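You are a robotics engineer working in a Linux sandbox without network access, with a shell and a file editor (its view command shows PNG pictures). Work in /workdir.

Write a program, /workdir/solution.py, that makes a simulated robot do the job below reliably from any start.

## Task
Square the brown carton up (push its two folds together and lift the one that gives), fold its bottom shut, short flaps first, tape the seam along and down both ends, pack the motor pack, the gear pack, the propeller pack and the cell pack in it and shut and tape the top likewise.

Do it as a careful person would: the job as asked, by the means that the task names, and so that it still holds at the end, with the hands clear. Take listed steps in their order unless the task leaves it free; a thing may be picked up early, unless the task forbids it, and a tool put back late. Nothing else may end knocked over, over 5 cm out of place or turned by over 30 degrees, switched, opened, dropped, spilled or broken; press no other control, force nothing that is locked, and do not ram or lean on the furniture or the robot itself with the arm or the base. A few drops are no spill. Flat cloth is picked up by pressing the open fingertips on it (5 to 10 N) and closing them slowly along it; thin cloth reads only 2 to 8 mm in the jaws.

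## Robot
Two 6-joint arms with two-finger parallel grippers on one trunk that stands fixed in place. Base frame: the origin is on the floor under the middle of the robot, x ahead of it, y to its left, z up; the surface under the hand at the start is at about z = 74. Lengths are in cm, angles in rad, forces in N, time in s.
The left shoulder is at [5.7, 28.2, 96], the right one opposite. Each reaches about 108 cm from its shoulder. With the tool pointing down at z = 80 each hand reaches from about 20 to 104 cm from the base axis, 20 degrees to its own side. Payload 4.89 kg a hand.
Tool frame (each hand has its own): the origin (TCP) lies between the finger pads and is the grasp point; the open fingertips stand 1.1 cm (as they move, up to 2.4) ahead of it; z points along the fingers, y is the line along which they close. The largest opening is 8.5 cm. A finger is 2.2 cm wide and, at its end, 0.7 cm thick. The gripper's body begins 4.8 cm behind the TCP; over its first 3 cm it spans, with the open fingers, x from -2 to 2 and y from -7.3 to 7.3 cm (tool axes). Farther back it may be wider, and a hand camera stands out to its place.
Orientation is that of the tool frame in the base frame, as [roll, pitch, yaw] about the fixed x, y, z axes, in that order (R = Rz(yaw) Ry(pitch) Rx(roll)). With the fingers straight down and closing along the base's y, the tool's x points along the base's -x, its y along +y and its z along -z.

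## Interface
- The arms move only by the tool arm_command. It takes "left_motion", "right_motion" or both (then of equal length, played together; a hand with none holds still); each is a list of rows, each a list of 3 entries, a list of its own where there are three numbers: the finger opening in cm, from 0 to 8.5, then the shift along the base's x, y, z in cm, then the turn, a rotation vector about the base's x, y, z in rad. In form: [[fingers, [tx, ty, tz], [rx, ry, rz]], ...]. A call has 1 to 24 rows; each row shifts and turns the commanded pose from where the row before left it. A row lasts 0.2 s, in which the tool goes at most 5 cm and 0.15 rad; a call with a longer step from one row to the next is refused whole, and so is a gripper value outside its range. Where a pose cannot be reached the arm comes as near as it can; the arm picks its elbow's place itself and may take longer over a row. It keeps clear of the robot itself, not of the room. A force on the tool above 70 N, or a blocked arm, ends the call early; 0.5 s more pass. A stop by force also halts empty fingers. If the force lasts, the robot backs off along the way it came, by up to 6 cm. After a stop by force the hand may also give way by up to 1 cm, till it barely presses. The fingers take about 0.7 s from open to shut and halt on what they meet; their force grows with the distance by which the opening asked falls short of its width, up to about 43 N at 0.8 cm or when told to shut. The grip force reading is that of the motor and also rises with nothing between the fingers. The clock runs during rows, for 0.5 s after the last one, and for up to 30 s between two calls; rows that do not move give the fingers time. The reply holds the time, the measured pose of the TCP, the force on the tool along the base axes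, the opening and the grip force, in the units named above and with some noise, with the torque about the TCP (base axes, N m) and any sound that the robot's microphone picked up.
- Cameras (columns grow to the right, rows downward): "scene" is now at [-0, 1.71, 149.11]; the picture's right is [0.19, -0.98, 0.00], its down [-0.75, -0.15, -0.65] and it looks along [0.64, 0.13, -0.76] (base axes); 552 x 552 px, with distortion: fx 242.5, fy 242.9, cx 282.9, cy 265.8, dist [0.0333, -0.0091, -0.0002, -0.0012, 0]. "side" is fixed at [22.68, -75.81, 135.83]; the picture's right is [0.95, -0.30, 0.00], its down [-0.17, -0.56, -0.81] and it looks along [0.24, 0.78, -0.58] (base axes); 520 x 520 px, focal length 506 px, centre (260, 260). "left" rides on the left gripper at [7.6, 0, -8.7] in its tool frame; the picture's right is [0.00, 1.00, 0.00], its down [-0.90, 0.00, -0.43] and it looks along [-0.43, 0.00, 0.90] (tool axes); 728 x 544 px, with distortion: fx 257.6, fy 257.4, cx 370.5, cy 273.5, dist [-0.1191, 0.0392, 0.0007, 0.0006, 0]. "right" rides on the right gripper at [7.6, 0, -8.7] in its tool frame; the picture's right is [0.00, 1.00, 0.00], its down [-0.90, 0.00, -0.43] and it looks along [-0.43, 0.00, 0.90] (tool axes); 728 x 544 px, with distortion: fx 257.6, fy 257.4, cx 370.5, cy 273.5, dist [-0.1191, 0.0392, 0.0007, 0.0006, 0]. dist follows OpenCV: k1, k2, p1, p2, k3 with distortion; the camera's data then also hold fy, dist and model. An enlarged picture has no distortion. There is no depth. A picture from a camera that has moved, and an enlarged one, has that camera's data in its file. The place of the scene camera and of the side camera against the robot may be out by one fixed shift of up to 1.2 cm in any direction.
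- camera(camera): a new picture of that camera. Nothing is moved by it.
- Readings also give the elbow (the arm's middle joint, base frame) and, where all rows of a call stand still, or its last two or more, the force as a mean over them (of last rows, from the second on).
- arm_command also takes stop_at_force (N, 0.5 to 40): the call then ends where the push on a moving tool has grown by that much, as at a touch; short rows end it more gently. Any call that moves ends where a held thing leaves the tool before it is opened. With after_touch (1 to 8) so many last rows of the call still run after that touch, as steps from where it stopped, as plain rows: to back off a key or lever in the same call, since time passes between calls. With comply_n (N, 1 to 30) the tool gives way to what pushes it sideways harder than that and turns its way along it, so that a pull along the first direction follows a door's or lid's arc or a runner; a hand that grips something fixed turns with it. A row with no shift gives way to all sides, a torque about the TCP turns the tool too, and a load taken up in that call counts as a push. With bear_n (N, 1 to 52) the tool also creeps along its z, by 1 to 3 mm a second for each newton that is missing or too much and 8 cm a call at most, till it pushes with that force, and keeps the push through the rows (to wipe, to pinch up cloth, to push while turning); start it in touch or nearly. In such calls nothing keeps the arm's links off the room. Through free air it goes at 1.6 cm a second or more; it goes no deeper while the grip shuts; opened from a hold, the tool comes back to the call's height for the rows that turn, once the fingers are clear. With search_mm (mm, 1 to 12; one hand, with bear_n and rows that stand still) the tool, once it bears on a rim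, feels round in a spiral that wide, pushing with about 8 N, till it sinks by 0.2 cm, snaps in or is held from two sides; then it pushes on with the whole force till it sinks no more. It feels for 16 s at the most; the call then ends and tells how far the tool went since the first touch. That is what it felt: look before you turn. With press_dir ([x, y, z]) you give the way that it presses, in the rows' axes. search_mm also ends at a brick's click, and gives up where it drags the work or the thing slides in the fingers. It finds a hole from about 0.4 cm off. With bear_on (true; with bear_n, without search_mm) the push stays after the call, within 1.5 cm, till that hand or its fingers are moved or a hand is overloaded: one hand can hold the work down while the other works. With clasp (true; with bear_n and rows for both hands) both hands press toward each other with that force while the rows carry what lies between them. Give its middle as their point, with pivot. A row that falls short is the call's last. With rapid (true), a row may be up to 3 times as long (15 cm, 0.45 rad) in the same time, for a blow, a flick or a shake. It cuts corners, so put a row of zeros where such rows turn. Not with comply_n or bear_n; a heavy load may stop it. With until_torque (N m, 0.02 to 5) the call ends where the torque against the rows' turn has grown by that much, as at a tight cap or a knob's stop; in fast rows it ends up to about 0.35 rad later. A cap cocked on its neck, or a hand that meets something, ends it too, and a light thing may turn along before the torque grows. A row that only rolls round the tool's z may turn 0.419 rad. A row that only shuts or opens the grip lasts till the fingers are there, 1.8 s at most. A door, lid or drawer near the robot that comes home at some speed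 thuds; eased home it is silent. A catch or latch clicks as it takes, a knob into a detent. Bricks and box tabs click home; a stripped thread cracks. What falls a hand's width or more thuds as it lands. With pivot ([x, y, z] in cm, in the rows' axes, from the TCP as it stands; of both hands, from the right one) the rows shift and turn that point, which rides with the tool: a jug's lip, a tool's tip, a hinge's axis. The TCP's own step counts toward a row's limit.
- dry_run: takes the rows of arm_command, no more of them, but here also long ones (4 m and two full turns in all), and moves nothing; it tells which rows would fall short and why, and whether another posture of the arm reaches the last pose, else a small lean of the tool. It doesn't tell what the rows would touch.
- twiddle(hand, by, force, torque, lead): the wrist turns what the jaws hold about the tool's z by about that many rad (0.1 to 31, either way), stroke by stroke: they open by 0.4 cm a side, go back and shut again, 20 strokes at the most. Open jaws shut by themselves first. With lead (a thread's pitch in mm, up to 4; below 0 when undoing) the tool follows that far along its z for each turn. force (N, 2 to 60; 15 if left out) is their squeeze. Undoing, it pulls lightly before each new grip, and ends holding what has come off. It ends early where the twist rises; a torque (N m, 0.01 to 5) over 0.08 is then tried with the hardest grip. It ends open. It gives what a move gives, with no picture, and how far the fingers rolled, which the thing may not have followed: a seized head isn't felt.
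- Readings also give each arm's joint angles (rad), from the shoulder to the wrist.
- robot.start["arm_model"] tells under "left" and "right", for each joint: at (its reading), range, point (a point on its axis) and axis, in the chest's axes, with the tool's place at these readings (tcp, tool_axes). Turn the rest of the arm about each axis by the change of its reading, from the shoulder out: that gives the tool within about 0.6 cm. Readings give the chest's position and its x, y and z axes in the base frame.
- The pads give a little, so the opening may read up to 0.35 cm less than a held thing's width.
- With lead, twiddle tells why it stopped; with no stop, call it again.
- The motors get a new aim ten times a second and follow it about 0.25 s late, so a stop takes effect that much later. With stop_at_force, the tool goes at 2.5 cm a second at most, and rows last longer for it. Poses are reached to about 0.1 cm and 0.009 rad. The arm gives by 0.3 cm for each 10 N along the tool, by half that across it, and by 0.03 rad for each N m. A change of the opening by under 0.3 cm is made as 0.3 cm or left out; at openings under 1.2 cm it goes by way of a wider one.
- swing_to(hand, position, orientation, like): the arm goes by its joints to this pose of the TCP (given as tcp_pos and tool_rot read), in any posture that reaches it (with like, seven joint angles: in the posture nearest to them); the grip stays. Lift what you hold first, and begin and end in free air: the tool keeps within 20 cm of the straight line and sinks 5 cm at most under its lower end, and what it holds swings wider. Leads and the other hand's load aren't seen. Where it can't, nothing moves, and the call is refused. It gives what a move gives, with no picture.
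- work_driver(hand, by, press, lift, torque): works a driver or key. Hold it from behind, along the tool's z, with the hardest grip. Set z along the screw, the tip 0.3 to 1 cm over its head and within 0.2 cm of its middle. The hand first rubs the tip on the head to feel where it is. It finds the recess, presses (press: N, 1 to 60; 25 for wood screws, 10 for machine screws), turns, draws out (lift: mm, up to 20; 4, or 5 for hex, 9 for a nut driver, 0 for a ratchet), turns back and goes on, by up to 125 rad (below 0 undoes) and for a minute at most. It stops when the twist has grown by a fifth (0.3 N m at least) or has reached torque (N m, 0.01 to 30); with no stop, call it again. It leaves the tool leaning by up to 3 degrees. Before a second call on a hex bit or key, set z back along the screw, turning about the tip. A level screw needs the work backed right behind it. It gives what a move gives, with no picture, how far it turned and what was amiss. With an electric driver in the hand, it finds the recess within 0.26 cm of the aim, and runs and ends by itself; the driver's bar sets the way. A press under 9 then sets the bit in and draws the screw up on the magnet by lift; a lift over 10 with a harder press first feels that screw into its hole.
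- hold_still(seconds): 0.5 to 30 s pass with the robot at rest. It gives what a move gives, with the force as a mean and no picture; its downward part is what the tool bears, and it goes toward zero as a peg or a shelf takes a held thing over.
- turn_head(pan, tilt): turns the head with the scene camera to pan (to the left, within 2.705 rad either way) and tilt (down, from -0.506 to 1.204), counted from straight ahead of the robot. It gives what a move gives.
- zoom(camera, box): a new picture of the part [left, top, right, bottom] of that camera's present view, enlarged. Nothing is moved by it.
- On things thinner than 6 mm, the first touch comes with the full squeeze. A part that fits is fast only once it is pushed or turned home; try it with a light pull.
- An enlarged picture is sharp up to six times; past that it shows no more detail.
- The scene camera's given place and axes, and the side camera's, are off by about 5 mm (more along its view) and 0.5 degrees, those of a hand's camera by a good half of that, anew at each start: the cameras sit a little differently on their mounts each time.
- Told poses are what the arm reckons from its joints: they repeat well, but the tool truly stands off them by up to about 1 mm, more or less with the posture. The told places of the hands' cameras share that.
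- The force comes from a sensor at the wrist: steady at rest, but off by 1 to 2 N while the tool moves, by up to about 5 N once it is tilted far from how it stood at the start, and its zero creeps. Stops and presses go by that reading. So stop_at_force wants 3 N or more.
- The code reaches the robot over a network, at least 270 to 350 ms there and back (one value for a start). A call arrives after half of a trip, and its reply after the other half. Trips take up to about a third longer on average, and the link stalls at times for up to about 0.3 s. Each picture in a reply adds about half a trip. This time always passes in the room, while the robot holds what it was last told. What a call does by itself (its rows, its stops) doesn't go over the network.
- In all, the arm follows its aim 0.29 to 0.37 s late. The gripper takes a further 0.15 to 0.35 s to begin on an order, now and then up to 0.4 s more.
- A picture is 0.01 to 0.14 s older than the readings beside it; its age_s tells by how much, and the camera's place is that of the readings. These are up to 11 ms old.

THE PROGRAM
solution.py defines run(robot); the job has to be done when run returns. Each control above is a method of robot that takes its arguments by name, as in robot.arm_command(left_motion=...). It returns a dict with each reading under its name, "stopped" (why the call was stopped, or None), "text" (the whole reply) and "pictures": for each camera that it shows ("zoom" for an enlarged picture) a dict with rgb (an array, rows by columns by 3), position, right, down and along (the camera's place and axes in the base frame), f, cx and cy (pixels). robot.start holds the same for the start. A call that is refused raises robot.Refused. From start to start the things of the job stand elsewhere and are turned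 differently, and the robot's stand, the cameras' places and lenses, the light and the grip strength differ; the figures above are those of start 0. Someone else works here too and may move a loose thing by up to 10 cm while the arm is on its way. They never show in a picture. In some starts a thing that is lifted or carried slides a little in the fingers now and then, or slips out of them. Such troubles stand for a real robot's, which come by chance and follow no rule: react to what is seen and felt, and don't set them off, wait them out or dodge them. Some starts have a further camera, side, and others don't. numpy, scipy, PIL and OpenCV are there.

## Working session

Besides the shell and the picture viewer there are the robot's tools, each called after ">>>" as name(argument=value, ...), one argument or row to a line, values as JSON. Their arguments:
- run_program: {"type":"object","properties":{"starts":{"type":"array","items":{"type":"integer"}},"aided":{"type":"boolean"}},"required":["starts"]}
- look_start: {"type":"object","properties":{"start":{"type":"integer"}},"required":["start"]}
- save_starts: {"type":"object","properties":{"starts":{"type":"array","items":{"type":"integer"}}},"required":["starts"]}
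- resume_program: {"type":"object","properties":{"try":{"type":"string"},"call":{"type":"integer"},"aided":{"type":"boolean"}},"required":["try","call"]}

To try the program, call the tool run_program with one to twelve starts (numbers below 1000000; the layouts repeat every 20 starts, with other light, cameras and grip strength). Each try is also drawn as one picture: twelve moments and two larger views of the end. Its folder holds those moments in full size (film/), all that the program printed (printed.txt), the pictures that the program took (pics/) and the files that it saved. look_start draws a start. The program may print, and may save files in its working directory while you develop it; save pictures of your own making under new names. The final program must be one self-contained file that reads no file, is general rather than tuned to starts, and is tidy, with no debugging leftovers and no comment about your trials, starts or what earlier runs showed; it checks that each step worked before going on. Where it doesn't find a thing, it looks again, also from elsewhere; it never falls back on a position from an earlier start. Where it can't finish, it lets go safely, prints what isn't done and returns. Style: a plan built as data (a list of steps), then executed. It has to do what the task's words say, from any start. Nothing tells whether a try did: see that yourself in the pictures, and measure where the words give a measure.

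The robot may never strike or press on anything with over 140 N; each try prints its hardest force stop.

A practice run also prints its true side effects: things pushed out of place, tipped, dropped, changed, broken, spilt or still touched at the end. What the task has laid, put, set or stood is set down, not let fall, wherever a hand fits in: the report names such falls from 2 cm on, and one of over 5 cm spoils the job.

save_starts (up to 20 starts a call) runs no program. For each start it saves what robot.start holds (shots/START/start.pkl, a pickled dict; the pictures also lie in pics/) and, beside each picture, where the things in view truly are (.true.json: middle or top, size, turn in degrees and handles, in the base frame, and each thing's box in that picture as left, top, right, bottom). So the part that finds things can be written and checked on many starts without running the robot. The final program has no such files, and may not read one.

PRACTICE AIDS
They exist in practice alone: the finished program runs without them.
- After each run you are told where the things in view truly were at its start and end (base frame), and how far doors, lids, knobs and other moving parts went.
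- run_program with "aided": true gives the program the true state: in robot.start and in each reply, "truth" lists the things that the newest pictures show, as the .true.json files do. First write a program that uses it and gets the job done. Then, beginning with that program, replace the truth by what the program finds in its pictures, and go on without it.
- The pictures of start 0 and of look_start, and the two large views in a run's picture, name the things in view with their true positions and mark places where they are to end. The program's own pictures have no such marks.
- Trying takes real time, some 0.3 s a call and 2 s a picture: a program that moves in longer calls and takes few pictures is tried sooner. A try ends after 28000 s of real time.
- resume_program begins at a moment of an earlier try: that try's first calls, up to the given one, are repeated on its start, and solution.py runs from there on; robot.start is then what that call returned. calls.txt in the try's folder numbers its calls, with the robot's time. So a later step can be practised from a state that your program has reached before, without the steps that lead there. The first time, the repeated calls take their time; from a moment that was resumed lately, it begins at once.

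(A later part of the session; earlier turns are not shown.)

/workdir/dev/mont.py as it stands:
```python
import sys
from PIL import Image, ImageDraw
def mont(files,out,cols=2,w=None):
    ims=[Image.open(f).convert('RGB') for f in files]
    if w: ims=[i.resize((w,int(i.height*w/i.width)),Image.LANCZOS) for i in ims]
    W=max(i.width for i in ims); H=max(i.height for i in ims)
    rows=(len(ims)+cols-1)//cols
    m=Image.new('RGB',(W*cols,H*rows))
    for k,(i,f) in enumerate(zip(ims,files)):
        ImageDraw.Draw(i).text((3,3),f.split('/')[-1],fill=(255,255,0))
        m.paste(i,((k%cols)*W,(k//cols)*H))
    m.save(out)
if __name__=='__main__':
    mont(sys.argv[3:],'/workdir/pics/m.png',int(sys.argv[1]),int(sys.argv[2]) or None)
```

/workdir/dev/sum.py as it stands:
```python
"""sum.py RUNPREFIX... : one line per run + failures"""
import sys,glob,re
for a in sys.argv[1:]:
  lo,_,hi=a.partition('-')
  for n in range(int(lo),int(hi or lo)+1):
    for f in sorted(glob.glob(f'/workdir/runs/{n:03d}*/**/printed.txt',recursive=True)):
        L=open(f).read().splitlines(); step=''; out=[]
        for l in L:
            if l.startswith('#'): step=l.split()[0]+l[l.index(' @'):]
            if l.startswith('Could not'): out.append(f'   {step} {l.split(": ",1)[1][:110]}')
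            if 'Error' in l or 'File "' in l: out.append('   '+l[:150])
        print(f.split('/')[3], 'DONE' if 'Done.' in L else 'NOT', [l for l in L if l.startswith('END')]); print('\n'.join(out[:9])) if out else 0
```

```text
truly, parts that move: brown carton back top flap turns from 90 (shut) to 0 (open) degrees: 0 at the start, 0 to 7.6 on the way, 2.1 at the end; brown carton back wall turns from 90 (shut) to 0 (open) degrees: 178 at the start, 45.2 to 178 on the way, 92.5 at the end; brown carton back bottom flap turns from 90 (shut) to 0 (open) degrees: 0 at the start, -14.1 to 90.3 on the way, 90.3 at the end; brown carton front top flap turns from 90 (shut) to 0 (open) degrees: 0 at the start, 0 to 2.4 on the way, 2 at the end; brown carton left top flap turns from 90 (shut) to 0 (open) degrees: 0 at the start, 0 to 0 on the way, 0 at the end; brown carton left wall turns from 90 (shut) to 0 (open) degrees: 2 at the start, 2 to 134.8 on the way, 87.5 at the end; brown carton front bottom flap turns from 90 (shut) to 0 (open) degrees: 0 at the start, 0 to 90.3 on the way, 90.3 at the end; brown carton left bottom flap turns from 90 (shut) to 0 (open) degrees: 0 at the start, 0 to 92 on the way, 90 at the end
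 [0.2 0.1 0.5] fit 0.46 err [0.2 -0.1 0.6] bw=91 lw=89 rw=89
#6 fold the bottom's short flaps @38 123s
  42 carton 1,0 moved [0.1 0.3 1.6] fit 0.38 err [-0.0 0.1 1.1] bw=90 lw=90 rw=90
#7 fold the bottom's long flaps @51 151s
  54 carton 1,1 moved [0.6 0.0 -0.6] fit 0.48 err [0.1 0.1 0.4] bw=93 lbf=92 lw=87 rbf=93 rw=87
#8 see where the bottom's seam lies @63 181s
  65 carton 1,2 moved [-0.0 -1.1 0.2] fit 0.30 err [0.2 -0.2 -1.4] bbf=90 btf=6 bw=93 fbf=89 lbf=90 lw=87 rbf=90
#9 take the tape gun for the bottom @65 181s
  68 see_thing tape gun [45.6 -57.7 17.5] fit 0.43 err [0.3 0.8 -2.5]
  72 grasp slide 0.4 turn -0.8 fit 0.64 err [-0.1 0.1 -0.1]
#10 tape the bottom @74 208s
  77 grasp slide 0.6 turn 9.8 fit 0.47 err [-0.0 -0.1 0.3]
#11 put the tape gun back after the bottom @120 287s
  122 grasp slide 0.1 turn -0.1 fit 0.49 err [-0.0 0.0 0.1]
  125 SLIP in lay_gun_down hand at [ 51.05 -56.1   90.25]
  130 see_thing tape gun [46.7 -58.3 20.6] fit 0.40 err [0.7 0.9 -2.6]
END @130 306s

start 64: the program ran to its end; ended at 318 s after 115 calls; force stops 0; side effects: none; picture: runs/063_start64/film.png
truly, at the start (base frame, cm): brown carton middle [54.7, -7.9, 74.2], turned -115.0 degrees; motor pack middle [61.5, 35.1, 75.9], turned -42.0 degrees; brown carton inside top [51.1, -6.2, 81.8], turned -115.0 degrees; gear pack middle [55.4, 28.5, 75.7], turned -42.0 degrees; propeller pack middle [70.4, 27.1, 75.6], turned -42.0 degrees; cell pack middle [64.4, 20.4, 76.0], turned -42.0 degrees; carton leaflet middle [84.1, -12.7, 87.3], turned -94.0 degrees; brown carton back top flap middle [56.0, -25.0, 75.1], turned to 0.0 degrees (shut 90.0, open 0.0); brown carton front top flap middle [62.3, -11.4, 74.2], turned to 0.0 degrees (shut 90.0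, open 0.0); brown carton left top flap middle [63.2, -8.5, 74.8], turned to 0.0 degrees (shut 90.0, open 0.0); brown carton right top flap middle [54.3, -27.6, 74.4], turned to -0.0 degrees (shut 90.0, open 0.0); brown carton back wall middle [48.4, -21.5, 75.1], turned to 178.0 degrees (shut 90.0, open 0.0); brown carton left wall middle [56.0, -5.2, 74.8], turned to 2.0 degrees (shut 90.0, open 0.0); brown carton right wall middle [47.1, -24.3, 74.4], turned to 2.0 degrees (shut 90.0, open 0.0); packing tray middle [62.9, 27.8, 74.7], turned -132.0 degrees; blue tape gun middle [66.1, -46.3, 76.9], turned -1.0 degrees
truly, at the end (base frame, cm): brown carton middle [43.4, -14.1, 86.1], turned -118.0 degrees; motor pack middle [61.5, 35.1, 75.9], turned -42.0 degrees; brown carton inside top [50.2, -17.8, 90.1], turned -118.0 degrees; gear pack middle [55.4, 28.5, 75.7], turned -42.0 degrees; propeller pack middle [70.4, 27.1, 75.6], turned -42.0 degrees; cell pack middle [64.4, 20.4, 76.0], turned -42.0 degrees; brown carton back bottom flap middle [54.2, -20.2, 93.1], turned to 51.7 degrees (shut 90.0, open 0.0); brown carton right bottom flap middle [47.0, -23.9, 90.5], turned to 87.7 degrees (shut 90.0, open 0.0); brown carton right wall middle [45.2, -27.3, 86.1], turned to 89.1 degrees (shut 90.0, open 0.0)
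truly, parts that move: brown carton back top flap turns from 90 (shut) to 0 (open) degrees: 0 at the start, 0 to 8.5 on the way, 0.7 at the end; brown carton front top flap turns from 90 (shut) to 0 (open) degrees: 0 at the start, 0 to 2.6 on the way, 1.9 at the end; brown carton left top flap turns from 90 (shut) to 0 (open) degrees: 0 at the start, 0 to 0 on the way, 0 at the end; brown carton right top flap turns from 90 (shut) to 0 (open) degrees: -0 at the start, -0 to -0 on the way, -0 at the end; brown carton back wall turns from 90 (shut) to 0 (open) degrees: 178 at the start, 45 to 178 on the way, 90.9 at the end; brown carton left wall turns from 90 (shut) to 0 (open) degrees: 2 at the start, 2 to 135 on the way, 89.1 at the end; brown carton right wall turns from 90 (shut) to 0 (open) degrees: 2 at the start, 2 to 135 on the way, 89.1 at the end; brown carton back bottom flap turns from 90 (shut) to 0 (open) degrees: 0 at the start, -12.6 to 90.3 on the way, 51.7 at the end
rbf=90 rw=87
  92 carton 1,2 moved [-0.2 0.1 1.2] fit 0.31 err [-0.1 0.0 -0.6] bbf=90 btf=7 bw=93 fbf=90 lbf=90 lw=87 rbf=90 rw=87
#9 take the tape gun for the bottom @92 255s
  95 see_thing tape gun [53.4 -44.8 16.7] fit -0.19
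  97 from_above tape gun [81.5 -32.3 -30.4] fit 0.11
  100 see_thing tape gun [10.0 -33.7 -127.3] fit 0.27
  search go_and_view [218. -20.] room -1.1 at 0
  102 from_above tape gun [-17.8 -42.7 -90.3] fit 0.18
Could not take the tape gun for the bottom: the tape gun is not to be seen.
GUN {'name': 'blue tape gun', 'centre': [65.7, -47.8, 92.6], 'size': [30.7, 12.5, 5.8], 'yaw': -15.0, 'tilt': 73, 'foot_top_z': [77.0, 108.2], 'handles': [[62.6, -48.8, 101.5]], 'n': 82} [51.6 -19.6 57.4]  F[ 0.18  9.85 12.1 ] R[-9.97  1.22 12.1 ] dyaw 4.6 bbf=52 fbf=52 rbf=88 rw=89
GUN {'name': 'blue tape gun', 'centre': [65.7, -47.8, 92.6], 'size': [30.7, 12.5, 5.8], 'yaw': -15.0, 'tilt': 73, 'foot_top_z': [77.0, 108.2], 'handles': [[62.6, -48.8, 101.5]], 'n': 82}
END @115 317s

start 65: the program ran to its end; ended at 348 s after 124 calls; force stops 0; side effects: none; picture: runs/063_start65/film.png
truly, at the start (base frame, cm): brown carton middle [46.5, -19.2, 74.2], turned -87.0 degrees; motor pack middle [47.3, 16.5, 75.9], turned -15.0 degrees; brown carton inside top [42.5, -19.4, 81.8], turned -87.0 degrees; gear pack middle [45.1, 7.8, 75.7], turned -15.0 degrees; propeller pack middle [59.0, 13.4, 75.6], turned -15.0 degrees; cell pack middle [56.7, 4.7, 76.0], turned -15.0 degrees; packing tray middle [52.0, 10.6, 74.7], turned -105.0 degrees; brown carton back top flap middle [55.5, -33.8, 75.1], turned to 0.0 degrees (shut 90.0, open 0.0); brown carton right top flap middle [55.3, -36.8, 74.4], turned to -0.0 degrees (shut 90.0, open 0.0); brown carton back wall middle [47.2, -34.2, 75.1], turned to 178.0 degrees (shut 90.0, open 0.0); brown carton right wall middle [47.3, -37.2, 74.4], turned to 2.0 degrees (shut 90.0, open 0.0); brown carton front top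 flap middle [54.9, -18.8, 74.2], turned to 0.0 degrees (shut 90.0, open 0.0); carton leaflet middle [82.3, -18.4, 87.3], turned -82.0 degrees; brown carton left top flap middle [54.3, -15.8, 74.8], turned to 0.0 degrees (shut 90.0, open 0.0); brown carton back bottom flap middle [38.8, -34.5, 75.1], turned to 0.0 degrees (shut 90.0, open 0.0); brown carton right bottom flap middle [39.3, -37.5, 74.4], turned to -0.0 degrees (shut 90.0, open 0.0)
truly, at the end (base frame, cm): brown carton middle [43.2, -18.9, 86.1], turned -120.0 degrees; motor pack middle [47.3, 16.5, 75.9], turned -15.0 degrees; brown carton inside top [49.8, -22.8, 90.1], turned -120.0 degrees; gear pack middle [45.1, 7.8, 75.7], turned -15.0 degrees; propeller pack middle [59.0, 13.4, 75.6], turned -15.0 degrees; cell pack middle [56.7, 4.7, 76.0], turned -15.0 degrees
truly, parts that move: brown carton back top flap turns from 90 (shut) to 0 (open) degrees: 0 at the start, 0 to 8.4 on the way, 0.5 at the end; brown carton right top flap turns from 90 (shut) to 0 (open) degrees: -0 at the start, -0 to -0 on the way, -0 at the end; brown carton back wall turns from 90 (shut) to 0 (open) degrees: 178 at the start, 45 to 178 on the way, 90.6 at the end; brown carton right wall turns from 90 (shut) to 0 (open) degrees: 2 at the start, 2 to 135 on the way, 89.4 at the end; brown carton front top flap turns from 90 (shut) to 0 (open) degrees: 0 at the start, 0 to 2.1 on the way, 2 at the end; brown carton left top flap turns from 90 (shut) to 0 (open) degrees: 0 at the start, 0 to 0 on the way, 0 at the end; brown carton back bottom flap turns from 90 (shut) to 0 (open) degrees: 0 at the start, -14.6 to 90.3 on the way, 51.8 at the end; brown carton right bottom flap turns from 90 (shut) to 0 (open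) degrees: -0 at the start, -0 to 95.8 on the way, 87.5 at the end
 lw=87 rbf=90 rw=87
  100 carton 1,2 moved [-0.1 0.3 -0.2] fit 0.24 err [-0.1 -0.0 -0.6] bbf=90 btf=7 bw=93 fbf=90 lbf=90 lw=87 rbf=90 rw=87
#9 take the tape gun for the bottom @100 288s
  103 see_thing tape gun [40.6 -57.0 -16.4] fit -0.24
  105 from_above tape gun [26.3 -54.7 70.6] fit 0.05
  108 see_thing tape gun [22.7 -37.8 -119.0] fit 0.28
  110 from_above tape gun [37.9 -60.8 -1.5] fit 0.19
Could not take the tape gun for the bottom: the tape gun is not to be seen.
GUN {'name': 'blue tape gun', 'centre': [51.3, -63.7, 92.5], 'size': [30.7, 12.5, 5.8], 'yaw': -39.0, 'tilt': 74, 'foot_top_z': [77.0, 108.1], 'handles': [[48.1, -63.4, 101.5]], 'n': 90} [51.2 -24.5 53.4]  F[-0.24  9.76 12.1 ] B[ 1.28 -5.54 12.1 ] R[-10.12   0.94  12.1 ] dyaw 6.6 bbf=52 bw=91 fbf=52 lbf=88 rbf=88 rw=89
GUN {'name': 'blue tape gun', 'centre': [51.3, -63.7, 92.5], 'size': [30.7, 12.5, 5.8], 'yaw': -39.0, 'tilt': 74, 'foot_top_z': [77.0, 108.1], 'handles': [[48.1, -63.4, 101.5]], 'n': 90}
END @124 347s

start 66: the program ran to its end; ended at 267 s after 100 calls; force stops 1, the hardest at 85 N; side effects: none; picture: runs/063_start66/film.png
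truly, at the start (base frame, cm): brown carton middle [60.8, -29.5, 74.2], turned -101.0 degrees; motor pack middle [65.4, 11.2, 75.9], turned -82.0 degrees; brown carton inside top [56.9, -28.7, 81.8], turned -101.0 degrees; gear pack middle [56.5, 9.9, 75.7], turned -82.0 degrees; propeller pack middle [67.1, -0.6, 75.6], turned -82.0 degrees; cell pack middle [58.2, -1.9, 76.0], turned -82.0 degrees; brown carton back wall middle [58.0, -44.2, 75.1], turned to 178.0 degrees (shut 90.0, open 0.0); brown carton back bottom flap middle [49.8, -42.7, 75.1], turned to 0.0 degrees (shut 90.0, open 0.0); brown carton right wall middle [57.5, -47.2, 74.4], turned to 2.0 degrees (shut 90.0, open 0.0); packing tray middle [61.8, 4.6, 74.7], turned -172.0 degrees; brown carton right bottom flap middle [49.6, -45.7, 74.4], turned to -0.0 degrees (shut 90.0, open 0.0); brown carton back top flap middle [66.3, -45.7, 75.1], turned to 0.0 degrees (shut 90.0, open 0.0); brown carton right top flap middle [65.3, -48.6, 74.4], turned to -0.0 degrees (shut 90.0, open 0.0); brown carton front bottom flap middle [52.5, -27.9, 74.2], turned to 0.0 degrees (shut 90.0, open 0.0); brown carton left wall middle [61.3, -26.5, 74.8], turned to 2.0 degrees (shut 90.0, open 0.0); brown carton left bottom flap middle [53.5, -25.0, 74.8], turned to 0.0 degrees (shut 90.0, open 0.0)
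truly, at the end (base frame, cm): brown carton middle [45.7, -22.8, 86.1], turned -120.0 degrees; motor pack middle [65.4, 11.2, 75.9], turned -82.0 degrees; brown carton inside top [52.3, -26.7, 90.1], turned -120.0 degrees; gear pack middle [56.5, 9.9, 75.7], turned -82.0 degrees; propeller pack middle [67.1, -0.6, 75.6], turned -82.0 degrees; cell pack middle [58.2, -1.9, 76.0], turned -82.0 degrees; brown carton right bottom flap middle [48.9, -32.7, 90.5], turned to 87.6 degrees (shut 90.0, open 0.0); brown carton right wall middle [47.0, -36.0, 86.1], turned to 89.2 degrees (shut 90.0, open 0.0); brown carton back bottom flap middle [56.3, -29.2, 93.1], turned to 51.6 degrees (shut 90.0, open 0.0); blue tape gun middle [50.8, -47.9, 78.9], turned -50.0 degrees; brown carton front bottom flap middle [48.3, -24.3, 93.1], turned to 51.2 degrees (shut 90.0, open 0.0); brown carton back wall middle [58.9, -30.7, 86.1], turned to 90.8 degrees (shut 90.0, open 0.0); brown carton right top flap middle [47.0, -36.0, 78.2], turned to 0.2 degrees (shut 90.0, open 0.0); brown carton left bottom flap middle [55.7, -20.8, 90.5], turned to 87.6 degrees (shut 90.0, open 0.0); brown carton back top flap middle [58.9, -30.7, 77.8], turned to 0.8 degrees (shut 90.0, open 0.0); brown carton left wall middle [57.7, -17.5, 86.1], turned to 89.2 degrees (shut 90.0, open 0.0)
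truly, parts that move: brown carton back wall turns from 90 (shut) to 0 (open) degrees: 178 at the start, 45 to 178 on the way, 90.8 at the end; brown carton back bottom flap turns from 90 (shut) to 0 (open) degrees: 0 at the start, -12.9 to 90.3 on the way, 51.6 at the end; brown carton right wall turns from 90 (shut) to 0 (open) degrees: 2 at the start, 2 to 135 on the way, 89.2 at the end; brown carton right bottom flap turns from 90 (shut) to 0 (open) degrees: -0 at the start, -0.5 to 91.2 on the way, 87.6 at the end; brown carton back top flap turns from 90 (shut) to 0 (open) degrees: 0 at the start, 0 to 8.9 on the way, 0.8 at the end; brown carton right top flap turns from 90 (shut) to 0 (open) degrees: -0 at the start, -0 to 0.2 on the way, 0.2 at the end; brown carton front bottom flap turns from 90 (shut) to 0 (open) degrees: 0 at the start, -1.4 to 89.3 on the way, 51.2 at the end; brown carton left wall turns from 90 (shut) to 0 (open) degrees: 2 at the start, 2 to 135 on the way, 89.2 at the end
here the bottom's seam lies @72 202s
  74 carton 1,2 moved [-0.1 -1.0 0.5] fit 0.33 err [0.1 -0.2 -0.7] bbf=90 btf=7 bw=93 fbf=89 lbf=90 lw=87 rbf=90 rw=87
#9 take the tape gun for the bottom @74 202s
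  77 see_thing tape gun [53.9 -67.8 -16.0] fit 0.52 err [0.7 0.1 0.0]
  81 grasp slide 0.8 turn -0.3 fit 0.59 err [-0.1 0.0 -0.1]
#10 tape the bottom @83 230s
  86 SLIP in travel hand at [ 63.43 -60.06 104.09]
Could not tape the bottom: what the right hand held has slipped out.
GUN {'name': 'blue tape gun', 'centre': [50.8, -47.9, 78.9], 'size': [30.7, 12.5, 5.8], 'yaw': -50.0, 'tilt': 90, 'foot_top_z': [67.6, 90.3], 'handles': [[44.7, -40.8, 77.2]], 'n': 96} [53.9 -28.5 54.3]  F[-0.14 10.05 12.1 ] B[ 1.15 -5.28 12.1 ] R[-10.1    1.29  12.1 ] dyaw 5.7 bbf=52 bw=91 fbf=51 lbf=88 rbf=88 rw=89
GUN {'name': 'blue tape gun', 'centre': [50.8, -47.9, 78.9], 'size': [30.7, 12.5, 5.8], 'yaw': -50.0, 'tilt': 90, 'foot_top_z': [67.6, 90.3], 'handles': [[44.7, -40.8, 77.2]], 'n': 100}
END @100 266s

start 68: the program ran to its end; ended at 329 s after 140 calls; force stops 0; side effects: none; picture: runs/063_start68/film.png
truly, at the start (base frame, cm): brown carton middle [49.0, -13.7, 74.2], turned -91.0 degrees; motor pack middle [55.6, 19.9, 75.9], turned -20.0 degrees; brown carton inside top [45.0, -13.6, 81.8], turned -91.0 degrees; gear pack middle [52.6, 11.4, 75.7], turned -20.0 degrees; propeller pack middle [66.9, 15.9, 75.6], turned -20.0 degrees; cell pack middle [63.9, 7.4, 76.0], turned -20.0 degrees; packing tray middle [59.8, 13.6, 74.7], turned -110.0 degrees; carton leaflet middle [84.1, -23.6, 87.3], turned -96.0 degrees; brown carton back top flap middle [57.2, -28.8, 75.1], turned to 0.0 degrees (shut 90.0, open 0.0); brown carton right top flap middle [56.7, -31.8, 74.4], turned to -0.0 degrees (shut 90.0, open 0.0); brown carton back wall middle [48.8, -28.7, 75.1], turned to 178.0 degrees (shut 90.0, open 0.0); brown carton front top flap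 middle [57.4, -13.8, 74.2], turned to 0.0 degrees (shut 90.0, open 0.0); brown carton right wall middle [48.8, -31.7, 74.4], turned to 2.0 degrees (shut 90.0, open 0.0); brown carton left top flap middle [57.0, -10.8, 74.8], turned to 0.0 degrees (shut 90.0, open 0.0); brown carton left wall middle [49.0, -10.7, 74.8], turned to 2.0 degrees (shut 90.0, open 0.0); brown carton back bottom flap middle [40.4, -28.5, 75.1], turned to 0.0 degrees (shut 90.0, open 0.0)
truly, at the end (base frame, cm): brown carton middle [45.3, -16.9, 86.1], turned -126.0 degrees; motor pack middle [55.6, 19.9, 75.9], turned -20.0 degrees; brown carton inside top [51.5, -21.3, 90.1], turned -126.0 degrees; gear pack middle [52.6, 11.4, 75.7], turned -20.0 degrees; propeller pack middle [66.9, 15.9, 75.6], turned -20.0 degrees; cell pack middle [63.9, 7.4, 76.0], turned -20.0 degrees; blue tape gun middle [41.6, -53.7, 76.9], turned -92.0 degrees; brown carton right wall middle [45.1, -30.3, 86.1], turned to 87.5 degrees (shut 90.0, open 0.0); brown carton right bottom flap middle [47.4, -27.3, 90.3], turned to 90.0 degrees (shut 90.0, open 0.0); brown carton right top flap middle [45.0, -30.3, 78.2], turned to 0.0 degrees (shut 90.0, open 0.0)
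truly, parts that move: brown carton back top flap turns from 90 (shut) to 0 (open) degrees: 0 at the start, 0 to 8.8 on the way, 1.5 at the end; brown carton right top flap turns from 90 (shut) to 0 (open) degrees: -0 at the start, -0 to -0 on the way, 0 at the end; brown carton back wall turns from 90 (shut) to 0 (open) degrees: 178 at the start, 45 to 178 on the way, 92.5 at the end; brown carton front top flap turns from 90 (shut) to 0 (open) degrees: 0 at the start, 0 to 3.1 on the way, 1.5 at the end; brown carton right wall turns from 90 (shut) to 0 (open) degrees: 2 at the start, 2 to 135 on the way, 87.5 at the end; brown carton left top flap turns from 90 (shut) to 0 (open) degrees: 0 at the start, 0 to 0 on the way, -0 at the end; brown carton left wall turns from 90 (shut) to 0 (open) degrees: 2 at the start, 2 to 135 on the way, 87.5 at the end; brown carton back bottom flap turns from 90 (shut) to 0 (open) degrees: 0 at the start, -12.5 to 90.3 on the way, 90.3 at the end
lbf=90 lw=87 rbf=90 rw=87
#9 take the tape gun for the bottom @68 182s
  71 see_thing tape gun [52.0 -56.9 -18.6] fit 0.52 err [0.8 -0.1 0.6]
  75 grasp slide 0.8 turn -0.2 fit 0.67 err [-0.1 -0.0 -0.0]
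#10 tape the bottom @77 211s
  80 grasp slide 0.1 turn 2.7 fit 0.59 err [-0.1 -0.0 0.1]
#11 put the tape gun back after the bottom @123 289s
  126 SLIP in travel hand at [ 58.01 -59.21 100.09]
Could not put the tape gun back after the bottom: what the right hand held has slipped out.
GUN {'name': 'blue tape gun', 'centre': [41.6, -53.7, 76.9], 'size': [30.7, 12.5, 5.8], 'yaw': -92.0, 'tilt': 0, 'foot_top_z': [74.0, 79.8], 'handles': [[40.2, -44.3, 76.9]], 'n': 135} [52.1 -22.1 52.2]  F[-0.09  8.54 12.1 ] B[-0.16 -6.7  12.1 ] R[-10.8    0.49  12.1 ] dyaw 1.8 bbf=90 bw=92 fbf=90 rbf=90 rw=88
GUN {'name': 'blue tape gun', 'centre': [41.6, -53.7, 76.9], 'size': [30.7, 12.5, 5.8], 'yaw': -92.0, 'tilt': 0, 'foot_top_z': [74.0, 79.8], 'handles': [[40.2, -44.3, 76.9]], 'n': 140}
END @140 328s

start 69: the program ran to its end; ended at 370 s after 158 calls; force stops 0; side effects: none; picture: runs/063_start69/film.png
truly, at the start (base frame, cm): brown carton middle [51.3, -16.1, 74.2], turned -83.0 degrees; motor pack middle [59.0, 3.3, 75.9], turned 160.0 degrees; brown carton inside top [47.4, -16.6, 81.8], turned -83.0 degrees; gear pack middle [62.1, 11.8, 75.7], turned 160.0 degrees; propeller pack middle [47.7, 7.5, 75.6], turned 160.0 degrees; cell pack middle [50.8, 15.9, 76.0], turned 160.0 degrees; brown carton back top flap middle [61.4, -30.0, 75.1], turned to 0.0 degrees (shut 90.0, open 0.0); packing tray middle [54.9, 9.6, 74.7], turned 70.0 degrees; brown carton back wall middle [53.1, -31.0, 75.1], turned to 178.0 degrees (shut 90.0, open 0.0); carton leaflet middle [84.0, -22.4, 87.3], turned -91.0 degrees; brown carton back bottom flap middle [44.8, -32.0, 75.1], turned to 0.0 degrees (shut 90.0, open 0.0); blue tape gun middle [56.6, -63.5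, 76.9], turned 25.0 degrees; brown carton front top flap middle [59.6, -15.1, 74.2], turned to 0.0 degrees (shut 90.0, open 0.0); brown carton left top flap middle [58.9, -12.1, 74.8], turned to 0.0 degrees (shut 90.0, open 0.0); brown carton left wall middle [50.9, -13.1, 74.8], turned to 2.0 degrees (shut 90.0, open 0.0); brown carton front bottom flap middle [43.0, -17.1, 74.2], turned to 0.0 degrees (shut 90.0, open 0.0)
truly, at the end (base frame, cm): brown carton middle [43.8, -19.7, 86.1], turned -127.0 degrees; motor pack middle [59.0, 3.3, 75.9], turned 160.0 degrees; brown carton inside top [50.0, -24.3, 90.1], turned -127.0 degrees; gear pack middle [62.1, 11.8, 75.7], turned 160.0 degrees; propeller pack middle [47.7, 7.5, 75.6], turned 160.0 degrees; cell pack middle [50.8, 15.9, 76.0], turned 160.0 degrees; brown carton right bottom flap middle [45.8, -29.9, 90.3], turned to 90.0 degrees (shut 90.0, open 0.0); brown carton right wall middle [43.5, -33.0, 86.1], turned to 89.3 degrees (shut 90.0, open 0.0); brown carton front bottom flap middle [46.9, -22.0, 90.7], turned to 90.3 degrees (shut 90.0, open 0.0); blue tape gun middle [28.8, -41.2, 76.9], turned -46.0 degrees; brown carton back bottom flap middle [53.0, -26.8, 90.7], turned to 90.3 degrees (shut 90.0, open 0.0); brown carton right top flap middle [43.5, -33.0, 78.2], turned to -0.0 degrees (shut 90.0, open 0.0); brown carton back wall middle [56.0, -29.1, 86.1], turned to 90.7 degrees (shut 90.0, open 0.0); brown carton left bottom flap middle [54.0, -18.9, 90.3], turned to 90.0 degrees (shut 90.0, open 0.0); brown carton front top flap middle [43.9, -19.8, 77.8], turned to 1.4 degrees (shut 90.0, open 0.0); brown carton back top flap middle [55.9, -29.1, 77.8], turned to 1.2 degrees (shut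 90.0, open 0.0)
truly, parts that move: brown carton back top flap turns from 90 (shut) to 0 (open) degrees: 0 at the start, 0 to 8.2 on the way, 1.2 at the end; brown carton back wall turns from 90 (shut) to 0 (open) degrees: 178 at the start, 45 to 178 on the way, 90.7 at the end; brown carton back bottom flap turns from 90 (shut) to 0 (open) degrees: 0 at the start, -14.5 to 90.3 on the way, 90.3 at the end; brown carton front top flap turns from 90 (shut) to 0 (open) degrees: 0 at the start, 0 to 2.4 on the way, 1.4 at the end; brown carton left top flap turns from 90 (shut) to 0 (open) degrees: 0 at the start, 0 to 0 on the way, 0 at the end; brown carton left wall turns from 90 (shut) to 0 (open) degrees: 2 at the start, 2 to 135 on the way, 89.3 at the end; brown carton front bottom flap turns from 90 (shut) to 0 (open) degrees: 0 at the start, 0 to 90.3 on the way, 90.3 at the end; brown carton left bottom flap turns from 90 (shut) to 0 (open) degrees: 0 at the start, 0 to 93.9 on the way, 90 at the end
70.3 28.2] fit 0.42 err [0.9 0.9 -3.2]
  93 grasp slide 0.9 turn -1.5 fit 0.59 err [0.0 -0.0 -0.2]
#10 tape the bottom @95 256s
  98 grasp slide -0.0 turn 1.4 fit 0.65 err [0.1 0.1 -0.1]
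#11 put the tape gun back after the bottom @142 337s
  145 SLIP in travel hand at [ 41.7  -55.82 104.47]
Could not put the tape gun back after the bottom: what the right hand held has slipped out.
GUN {'name': 'blue tape gun', 'centre': [28.8, -41.2, 76.9], 'size': [30.7, 12.5, 5.8], 'yaw': -46.0, 'tilt': 0, 'foot_top_z': [74.0, 79.8], 'handles': [[21.0, -35.7, 76.9]], 'n': 154} [51.1 -25.6 57.2]  F[ 1.01  9.3  12.1 ] B[-0.28 -6.05 12.1 ] R[-10.33   2.35  12.1 ] dyaw -4.2 bbf=90 bw=91 fbf=90 lbf=90 rbf=90 rw=89
  search go_and_view [146.   0.] room -0.6 at 0
  search go_and_view [210.   0.] room -0.5 at 0
GUN {'name': 'blue tape gun', 'centre': [28.8, -41.2, 76.9], 'size': [30.7, 12.5, 5.8], 'yaw': -46.0, 'tilt': 0, 'foot_top_z': [74.0, 79.8], 'handles': [[21.0, -35.7, 76.9]], 'n': 158}
END @158 370s

start 72: the program ran to its end; ended at 134 s after 48 calls; force stops 1, the hardest at 81 N; side effects: none; picture: runs/063_start72/film.png
truly, at the start (base frame, cm): brown carton middle [55.5, -28.3, 74.2], turned -111.0 degrees; motor pack middle [59.5, -0.8, 75.9], turned 92.0 degrees; brown carton inside top [51.8, -26.9, 81.8], turned -111.0 degrees; gear pack middle [68.5, -0.4, 75.7], turned 92.0 degrees; propeller pack middle [59.1, 11.2, 75.6], turned 92.0 degrees; cell pack middle [68.1, 11.6, 76.0], turned 92.0 degrees; brown carton back wall middle [50.1, -42.3, 75.1], turned to 178.0 degrees (shut 90.0, open 0.0); brown carton back top flap middle [57.9, -45.3, 75.1], turned to 0.0 degrees (shut 90.0, open 0.0); brown carton back bottom flap middle [42.3, -39.2, 75.1], turned to 0.0 degrees (shut 90.0, open 0.0); brown carton front top flap middle [63.3, -31.3, 74.2], turned to 0.0 degrees (shut 90.0, open 0.0); brown carton left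 wall middle [56.6, -25.5, 74.8], turned to 2.0 degrees (shut 90.0, open 0.0); brown carton left top flap middle [64.0, -28.4, 74.8], turned to 0.0 degrees (shut 90.0, open 0.0); brown carton front bottom flap middle [47.7, -25.3, 74.2], turned to 0.0 degrees (shut 90.0, open 0.0); brown carton left bottom flap middle [49.1, -22.6, 74.8], turned to 0.0 degrees (shut 90.0, open 0.0); packing tray middle [63.8, 5.4, 74.7], turned 2.0 degrees; blue tape gun middle [54.1, -65.2, 76.9], turned 4.0 degrees
truly, at the end (base frame, cm): brown carton middle [52.7, -33.7, 76.0], turned -112.0 degrees; motor pack middle [59.5, -0.8, 75.9], turned 92.0 degrees; brown carton inside top [48.5, -31.5, 83.2], turned -112.0 degrees; gear pack middle [68.5, -0.4, 75.7], turned 92.0 degrees; propeller pack middle [59.1, 11.2, 75.6], turned 92.0 degrees; cell pack middle [68.1, 11.6, 76.0], turned 92.0 degrees
truly, parts that move: brown carton back wall turns from 90 (shut) to 0 (open) degrees: 178 at the start, 178 to 178 on the way, 178 at the end; brown carton back top flap turns from 90 (shut) to 0 (open) degrees: 0 at the start, -1.7 to 0 on the way, -1.7 at the end; brown carton back bottom flap turns from 90 (shut) to 0 (open) degrees: 0 at the start, 0 to 1.6 on the way, 0.2 at the end; brown carton front top flap turns from 90 (shut) to 0 (open) degrees: 0 at the start, -0.2 to 0.1 on the way, -0.2 at the end; brown carton left wall turns from 90 (shut) to 0 (open) degrees: 2 at the start, 2 to 2.1 on the way, 2 at the end; brown carton left top flap turns from 90 (shut) to 0 (open) degrees: 0 at the start, 0 to 0.3 on the way, 0.3 at the end; brown carton front bottom flap turns from 90 (shut) to 0 (open) degrees: 0 at the start, 0 to 1.4 on the way, 1.4 at the end; brown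 carton left bottom flap turns from 90 (shut) to 0 (open) degrees: 0 at the start, -1.4 to 0 on the way, -1.2 at the end
[5.0 -7.4 7.5] fit 0.20 err [11.0 -7.5 8.5] bw=178
  42 carton None,0 moved [-4.7 -0.3 4.9] fit 0.13 err [1.2 -0.6 5.9] bw=178
  42 carton None,0 moved [10.9 -7.3 10.2] fit 0.15 err [16.9 -7.3 11.2] bw=178
Could not square the carton up: the carton is not to be seen as it should be.
Not done: square the carton up; turn it bottom up; set it down to work on; fold the bottom's short flaps; fold the bottom's long flaps; see where the bottom's seam lies; take the tape gun for the bottom; tape the bottom; put the tape gun back after the bottom; check the bottom's tape; take the carton to where it can be turned; lay it on its side; stand it upright; set it down to pack; find the packs; pack the motor pack; pack the gear pack; pack the propeller pack; pack the cell pack; fold the top's short flaps; fold the top's long flaps; see where the top's seam lies; take the tape gun for the top; tape the top; put the tape gun back after the top; check the top's tape; take the hands clear.
END @48 134s

start 74: the program ran to its end; ended at 321 s after 141 calls; force stops 0; side effects: none; picture: runs/063_start74/film.png
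truly, at the start (base frame, cm): brown carton middle [46.3, -21.2, 74.2], turned -83.0 degrees; motor pack middle [54.5, 1.5, 75.9], turned 136.0 degrees; brown carton inside top [42.4, -21.7, 81.8], turned -83.0 degrees; gear pack middle [60.7, 8.0, 75.7], turned 136.0 degrees; propeller pack middle [45.9, 9.9, 75.6], turned 136.0 degrees; cell pack middle [52.1, 16.4, 76.0], turned 136.0 degrees; packing tray middle [53.3, 9.0, 74.7], turned 46.0 degrees; blue tape gun middle [51.5, -61.3, 76.9], turned -1.0 degrees; brown carton back top flap middle [56.5, -35.1, 75.1], turned to 0.0 degrees (shut 90.0, open 0.0); brown carton back wall middle [48.2, -36.1, 75.1], turned to 178.0 degrees (shut 90.0, open 0.0); brown carton back bottom flap middle [39.9, -37.1, 75.1], turned to 0.0 degrees (shut 90.0, open 0.0); brown carton left top flap middle [53.9, -17.3, 74.8], turned to 0.0 degrees (shut 90.0, open 0.0); brown carton front top flap middle [54.6, -20.2, 74.2], turned to 0.0 degrees (shut 90.0, open 0.0); brown carton left wall middle [45.9, -18.2, 74.8], turned to 2.0 degrees (shut 90.0, open 0.0); carton leaflet middle [87.7, -14.6, 87.3], turned -70.0 degrees; brown carton front bottom flap middle [38.0, -22.3, 74.2], turned to 0.0 degrees (shut 90.0, open 0.0)
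truly, at the end (base frame, cm): brown carton middle [44.6, -22.7, 86.1], turned -122.0 degrees; motor pack middle [54.5, 1.5, 75.9], turned 136.0 degrees; brown carton inside top [51.1, -26.8, 90.1], turned -122.0 degrees; gear pack middle [60.7, 8.0, 75.7], turned 136.0 degrees; propeller pack middle [45.9, 9.9, 75.6], turned 136.0 degrees; cell pack middle [52.1, 16.4, 76.0], turned 136.0 degrees; blue tape gun middle [42.1, -61.5, 78.9], turned -109.0 degrees; brown carton right wall middle [45.2, -36.1, 86.1], turned to 87.4 degrees (shut 90.0, open 0.0); brown carton right bottom flap middle [47.4, -33.0, 90.3], turned to 90.0 degrees (shut 90.0, open 0.0); brown carton right top flap middle [45.2, -36.1, 78.2], turned to -0.0 degrees (shut 90.0, open 0.0)
truly, parts that move: brown carton back top flap turns from 90 (shut) to 0 (open) degrees: 0 at the start, 0 to 8.1 on the way, 1.1 at the end; brown carton back wall turns from 90 (shut) to 0 (open) degrees: 178 at the start, 45 to 178 on the way, 92.6 at the end; brown carton back bottom flap turns from 90 (shut) to 0 (open) degrees: 0 at the start, -13.6 to 90.3 on the way, 90.3 at the end; brown carton left top flap turns from 90 (shut) to 0 (open) degrees: 0 at the start, 0 to 0 on the way, -0 at the end; brown carton front top flap turns from 90 (shut) to 0 (open) degrees: 0 at the start, 0 to 2.6 on the way, 1.8 at the end; brown carton left wall turns from 90 (shut) to 0 (open) degrees: 2 at the start, 2 to 135 on the way, 87.4 at the end; brown carton front bottom flap turns from 90 (shut) to 0 (open) degrees: 0 at the start, 0 to 90.3 on the way, 90.3 at the end; brown carton left bottom flap turns from 90 (shut) to 0 (open) degrees: 0 at the start, 0 to 91.8 on the way, 90 at the end
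w=87 rbf=90 rw=87
#9 take the tape gun for the bottom @67 182s
  70 see_thing tape gun [41.3 -63.8 2.4] fit 0.46 err [0.7 0.9 -3.4]
  74 grasp slide 1.0 turn -0.9 fit 0.57 err [-0.0 0.0 -0.1]
#10 tape the bottom @76 208s
  79 grasp slide -0.0 turn 0.9 fit 0.58 err [0.0 -0.0 0.0]
#11 put the tape gun back after the bottom @124 286s
  127 SLIP in travel hand at [ 44.51 -60.2  102.87]
Could not put the tape gun back after the bottom: what the right hand held has slipped out.
GUN {'name': 'blue tape gun', 'centre': [42.1, -61.5, 78.9], 'size': [30.7, 12.5, 5.8], 'yaw': -109.0, 'tilt': 90, 'foot_top_z': [67.6, 90.3], 'handles': [[45.2, -52.7, 77.2]], 'n': 136} [51.3 -27.3 57.4]  F[ 0.25  8.09 12.1 ] B[-0.3  -7.22 12.1 ] R[-10.72   0.37  12.1 ] dyaw 0.6 bbf=90 bw=93 fbf=90 lbf=90 rbf=90 rw=87
GUN {'name': 'blue tape gun', 'centre': [42.1, -61.5, 78.9], 'size': [30.7, 12.5, 5.8], 'yaw': -109.0, 'tilt': 90, 'foot_top_z': [67.6, 90.3], 'handles': [[45.2, -52.7, 77.2]], 'n': 141}
END @141 321s

start 76: the program ran to its end; ended at 322 s after 142 calls; force stops 0; side effects: none; picture: runs/063_start76/film.png
truly, at the start (base frame, cm): brown carton middle [50.1, -10.4, 74.2], turned -66.0 degrees; motor pack middle [54.6, 15.0, 75.9], turned 159.0 degrees; brown carton inside top [46.5, -12.0, 81.8], turned -66.0 degrees; gear pack middle [57.9, 23.4, 75.7], turned 159.0 degrees; propeller pack middle [43.4, 19.4, 75.6], turned 159.0 degrees; cell pack middle [46.7, 27.8, 76.0], turned 159.0 degrees; packing tray middle [50.6, 21.4, 74.7], turned 69.0 degrees; brown carton back top flap middle [63.8, -20.7, 75.1], turned to 0.0 degrees (shut 90.0, open 0.0); brown carton back wall middle [56.2, -24.1, 75.1], turned to 178.0 degrees (shut 90.0, open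 0.0); brown carton back bottom flap middle [48.5, -27.5, 75.1], turned to 0.0 degrees (shut 90.0, open 0.0); brown carton right bottom flap middle [50.1, -30.1, 74.4], turned to -0.0 degrees (shut 90.0, open 0.0); blue tape gun middle [61.1, -45.1, 76.9], turned -2.0 degrees; brown carton front top flap middle [57.8, -7.0, 74.2], turned to 0.0 degrees (shut 90.0, open 0.0); brown carton left top flap middle [56.2, -4.4, 74.8], turned to 0.0 degrees (shut 90.0, open 0.0); brown carton left wall middle [48.9, -7.6, 74.8], turned to 2.0 degrees (shut 90.0, open 0.0); brown carton front bottom flap middle [42.4, -13.8, 74.2], turned to 0.0 degrees (shut 90.0, open 0.0)
truly, at the end (base frame, cm): brown carton middle [46.3, -7.2, 86.1], turned -106.0 degrees; motor pack middle [54.6, 15.0, 75.9], turned 159.0 degrees; brown carton inside top [53.7, -9.3, 90.1], turned -106.0 degrees; gear pack middle [57.9, 23.4, 75.7], turned 159.0 degrees; propeller pack middle [43.4, 19.4, 75.6], turned 159.0 degrees; cell pack middle [46.7, 27.8, 76.0], turned 159.0 degrees
truly, parts that move: brown carton back top flap turns from 90 (shut) to 0 (open) degrees: 0 at the start, 0 to 9.5 on the way, 0.7 at the end; brown carton back wall turns from 90 (shut) to 0 (open) degrees: 178 at the start, 45 to 178 on the way, 92.5 at the end; brown carton back bottom flap turns from 90 (shut) to 0 (open) degrees: 0 at the start, -14.2 to 90.3 on the way, 90.3 at the end; brown carton right bottom flap turns from 90 (shut) to 0 (open) degrees: -0 at the start, -0 to 95.5 on the way, 90 at the end; brown carton front top flap turns from 90 (shut) to 0 (open) degrees: 0 at the start, 0 to 2.6 on the way, 1.5 at the end; brown carton left top flap turns from 90 (shut) to 0 (open) degrees: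 0 at the start, 0 to 0.1 on the way, 0.1 at the end; brown carton left wall turns from 90 (shut) to 0 (open) degrees: 2 at the start, 2 to 135 on the way, 87.5 at the end; brown carton front bottom flap turns from 90 (shut) to 0 (open) degrees: 0 at the start, 0 to 90.3 on the way, 90.3 at the end
oved [0.1 -1.4 0.7] fit 0.22 err [0.1 -0.3 -0.2] bbf=90 btf=8 bw=93 fbf=89 lbf=90 lw=87 rbf=90 rw=87
#9 take the tape gun for the bottom @72 187s
  75 see_thing tape gun [51.2 -47.3 1.6] fit 0.45 err [0.5 0.9 -3.6]
  79 grasp slide 0.5 turn -1.1 fit 0.61 err [0.0 -0.0 -0.1]
#10 tape the bottom @81 214s
  83 grasp slide 0.0 turn 1.5 fit 0.60 err [0.1 0.1 0.1]
#11 put the tape gun back after the bottom @126 288s
  129 SLIP in travel hand at [ 46.28 -44.93 111.55]
Could not put the tape gun back after the bottom: what the right hand held has slipped out.
GUN {'name': 'blue tape gun', 'centre': [41.7, -36.5, 109.2], 'size': [30.7, 12.5, 5.8], 'yaw': 60.0, 'tilt': 90, 'foot_top_z': [93.0, 125.4], 'handles': [[38.3, -42.3, 115.9]], 'n': 126} [51.7 -19.1 59.8]  F[ 7.6  10.63 12.1 ] dyaw 14.2 
GUN {'name': 'blue tape gun', 'centre': [41.7, -36.5, 109.2], 'size': [30.7, 12.5, 5.8], 'yaw': 60.0, 'tilt': 90, 'foot_top_z': [93.0, 125.4], 'handles': [[38.3, -42.3, 115.9]], 'n': 126}
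END @142 321s

start 78: the program ran to its end; ended at 279 s after 100 calls; force stops 0; side effects: kit carton back bottom is still touched; picture: runs/063_start78/film.png
truly, at the start (base frame, cm): brown carton middle [45.6, -17.7, 74.2], turned -88.0 degrees; motor pack middle [50.7, 3.9, 75.9], turned 170.0 degrees; brown carton inside top [41.6, -17.9, 81.8], turned -88.0 degrees; gear pack middle [52.3, 12.7, 75.7], turned 170.0 degrees; propeller pack middle [38.9, 5.9, 75.6], turned 170.0 degrees; cell pack middle [40.4, 14.8, 76.0], turned 170.0 degrees; brown carton back top flap middle [54.5, -32.4, 75.1], turned to 0.0 degrees (shut 90.0, open 0.0); carton leaflet middle [71.9, -24.2, 87.3], turned -89.0 degrees; brown carton right top flap middle [54.2, -35.4, 74.4], turned to -0.0 degrees (shut 90.0, open 0.0); brown carton back wall middle [46.1, -32.7, 75.1], turned to 178.0 degrees (shut 90.0, open 0.0); brown carton right wall middle [46.2, -35.7, 74.4], turned to 2.0 degrees (shut 90.0, open 0.0); brown carton front top flap middle [53.9, -17.4, 74.2], turned to 0.0 degrees (shut 90.0, open 0.0); brown carton back bottom flap middle [37.7, -33.0, 75.1], turned to 0.0 degrees (shut 90.0, open 0.0); brown carton left top flap middle [53.4, -14.4, 74.8], turned to 0.0 degrees (shut 90.0, open 0.0); brown carton right bottom flap middle [38.2, -36.0, 74.4], turned to -0.0 degrees (shut 90.0, open 0.0); brown carton left wall middle [45.5, -14.7, 74.8], turned to 2.0 degrees (shut 90.0, open 0.0)
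truly, at the end (base frame, cm): brown carton middle [36.2, -15.7, 86.1], turned -115.0 degrees; motor pack middle [50.7, 3.9, 75.9], turned 170.0 degrees; brown carton inside top [43.1, -19.0, 90.1], turned -115.0 degrees; gear pack middle [52.3, 12.7, 75.7], turned 170.0 degrees; propeller pack middle [38.9, 5.9, 75.6], turned 170.0 degrees; cell pack middle [40.4, 14.8, 76.0], turned 170.0 degrees; brown carton right bottom flap middle [40.2, -25.2, 90.5], turned to 87.0 degrees (shut 90.0, open 0.0); brown carton front bottom flap middle [38.9, -17.0, 93.1], turned to 51.4 degrees (shut 90.0, open 0.0); brown carton back bottom flap middle [47.4, -21.0, 93.1], turned to 51.4 degrees (shut 90.0, open 0.0); brown carton right wall middle [38.6, -28.7, 86.1], turned to 89.9 degrees (shut 90.0, open 0.0); brown carton left bottom flap middle [46.1, -12.8, 90.5], turned to 87.0 degrees (shut 90.0, open 0.0); brown carton back wall middle [50.1, -22.2, 86.1], turned to 90.1 degrees (shut 90.0, open 0.0); brown carton left wall middle [47.7, -9.3, 86.1], turned to 89.9 degrees (shut 90.0, open 0.0); brown carton right top flap middle [38.6, -28.7, 78.2], turned to 0.0 degrees (shut 90.0, open 0.0); brown carton front top flap middle [36.3, -15.8, 77.8], turned to 1.8 degrees (shut 90.0, open 0.0); brown carton back top flap middle [50.1, -22.2, 77.8], turned to 0.6 degrees (shut 90.0, open 0.0)
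truly, parts that move: brown carton back top flap turns from 90 (shut) to 0 (open) degrees: 0 at the start, 0 to 8.5 on the way, 0.6 at the end; brown carton right top flap turns from 90 (shut) to 0 (open) degrees: -0 at the start, -0 to -0 on the way, 0 at the end; brown carton back wall turns from 90 (shut) to 0 (open) degrees: 178 at the start, 45 to 178 on the way, 90.1 at the end; brown carton right wall turns from 90 (shut) to 0 (open) degrees: 2 at the start, 2 to 135 on the way, 89.9 at the end; brown carton front top flap turns from 90 (shut) to 0 (open) degrees: 0 at the start, -0.2 to 2.9 on the way, 1.8 at the end; brown carton back bottom flap turns from 90 (shut) to 0 (open) degrees: 0 at the start, -13.8 to 90.3 on the way, 51.4 at the end; brown carton left top flap turns from 90 (shut) to 0 (open) degrees: 0 at the start, 0 to 0 on the way, 0 at the end; brown carton right bottom flap turns from 90 (shut) to 0 (open) degrees: -0 at the start, -0 to 93.6 on the way, 87 at the end
it 0.10
Could not take the tape gun for the bottom: the tape gun is not to be seen.
 *a)
         ~~~~~~^^^^^^^^^
  File "solution.py", line 1449, in take_gun
    legs = self.approach(legs_for, lambda: self.see_thing(GUN, "right"))
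  File "solution.py", line 1264, in approach
    if see() < 2:
       ~~~^^
  File "solution.py", line 1449, in <lambda>
    legs = self.approach(legs_for, lambda: self.see_thing(GUN, "right"))
                                           ~~~~~~~~~~~~~~^^^^^^^^^^^^^^
  File "solution.py", line 1256, in see_thing
    raise Failure(f"the {name} is not to be seen")
<run_path>.Failure: the tape gun is not to be seen

During handling of the above exception, another exception occurred:

Traceback (most recent call last):
  File "solution.py", line 1783, in run
    try: _run(job.robot)
         ~~~~^^^^^^^^^^^
  File "solution.py", line 1660, in run
    job.withdraw(step.hands)
    ~~~~~~~~~~~~^^^^^^^^^^^^
TypeError: 'NoneType' object is not callable

END @100 278s
```

```bash
cd /workdir; python3 dev/sum.py 63 | cut -c1-140; grep -h SLIP runs/063*/printed.txt; for s in 61 64 65 76 78 60 66 74; do ls runs/063_start$s/pics/*scene.png | tail -1; done > /tmp/l; python3 dev/mont.py 4 400 $(cat /tmp/l)
```

```text
063_start60 NOT ['END @104 281s']
   #10 @87 239s what the right hand held has slipped out.
063_start61 NOT ['END @124 341s']
   #10 @91 256s what the right hand held has slipped out.
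   #9 @101 283s the tape gun is not to be seen.
063_start63 NOT ['END @130 306s']
063_start64 NOT ['END @115 317s']
   #10 @82 231s what the right hand held has slipped out.
   #9 @92 255s the tape gun is not to be seen.
063_start65 NOT ['END @124 347s']
   #10 @90 262s what the right hand held has slipped out.
   #9 @100 288s the tape gun is not to be seen.
063_start66 NOT ['END @100 266s']
   #3 @6 7s a move was stopped in row 12 (right hand): the force on the tool passed its limit at 85 N (the readings are fr
   #10 @83 230s what the right hand held has slipped out.
063_start68 NOT ['END @140 328s']
   #11 @123 289s what the right hand held has slipped out.
063_start69 NOT ['END @158 370s']
   #11 @142 337s what the right hand held has slipped out.
063_start72 NOT ['END @48 134s']
   #3 @6 7s a move was stopped in row 24 (left hand): the force on the tool passed its limit at 81 N (the readings are fro
   #3 @17 62s the carton is not to be seen as it should be.
   #3 @27 87s the carton is not to be seen as it should be.
   #3 @36 108s the carton is not to be seen as it should be.
063_start74 NOT ['END @141 321s']
   #11 @124 286s what the right hand held has slipped out.
063_start76 NOT ['END @142 321s']
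   #11 @126 288s what the right hand held has slipped out.
063_start78 NOT ['END @100 278s']
   #10 @77 214s what the right hand held has slipped out.
   #9 @90 248s the tape gun is not to be seen.
     File "solution.py", line 1449, in take_gun
     File "solution.py", line 1264, in approach
     File "solution.py", line 1449, in <lambda>
     File "solution.py", line 1256, in see_thing
     File "solution.py", line 1783, in run
     File "solution.py", line 1660, in run
   TypeError: 'NoneType' object is not callable
  90 SLIP in travel hand at [ 51.62 -23.27 116.43]
  94 SLIP in travel hand at [ 60.43 -13.21 115.77]
  125 SLIP in lay_gun_down hand at [ 51.05 -56.1   90.25]
  85 SLIP in travel hand at [ 65.14 -30.68 110.22]
  93 SLIP in travel hand at [ 63.7  -28.69 114.63]
  86 SLIP in travel hand at [ 63.43 -60.06 104.09]
  126 SLIP in travel hand at [ 58.01 -59.21 100.09]
  145 SLIP in travel hand at [ 41.7  -55.82 104.47]
  127 SLIP in travel hand at [ 44.51 -60.2  102.87]
  129 SLIP in travel hand at [ 46.28 -44.93 111.55]
  81 SLIP in travel hand at [ 53.61  -6.19 114.84]
```

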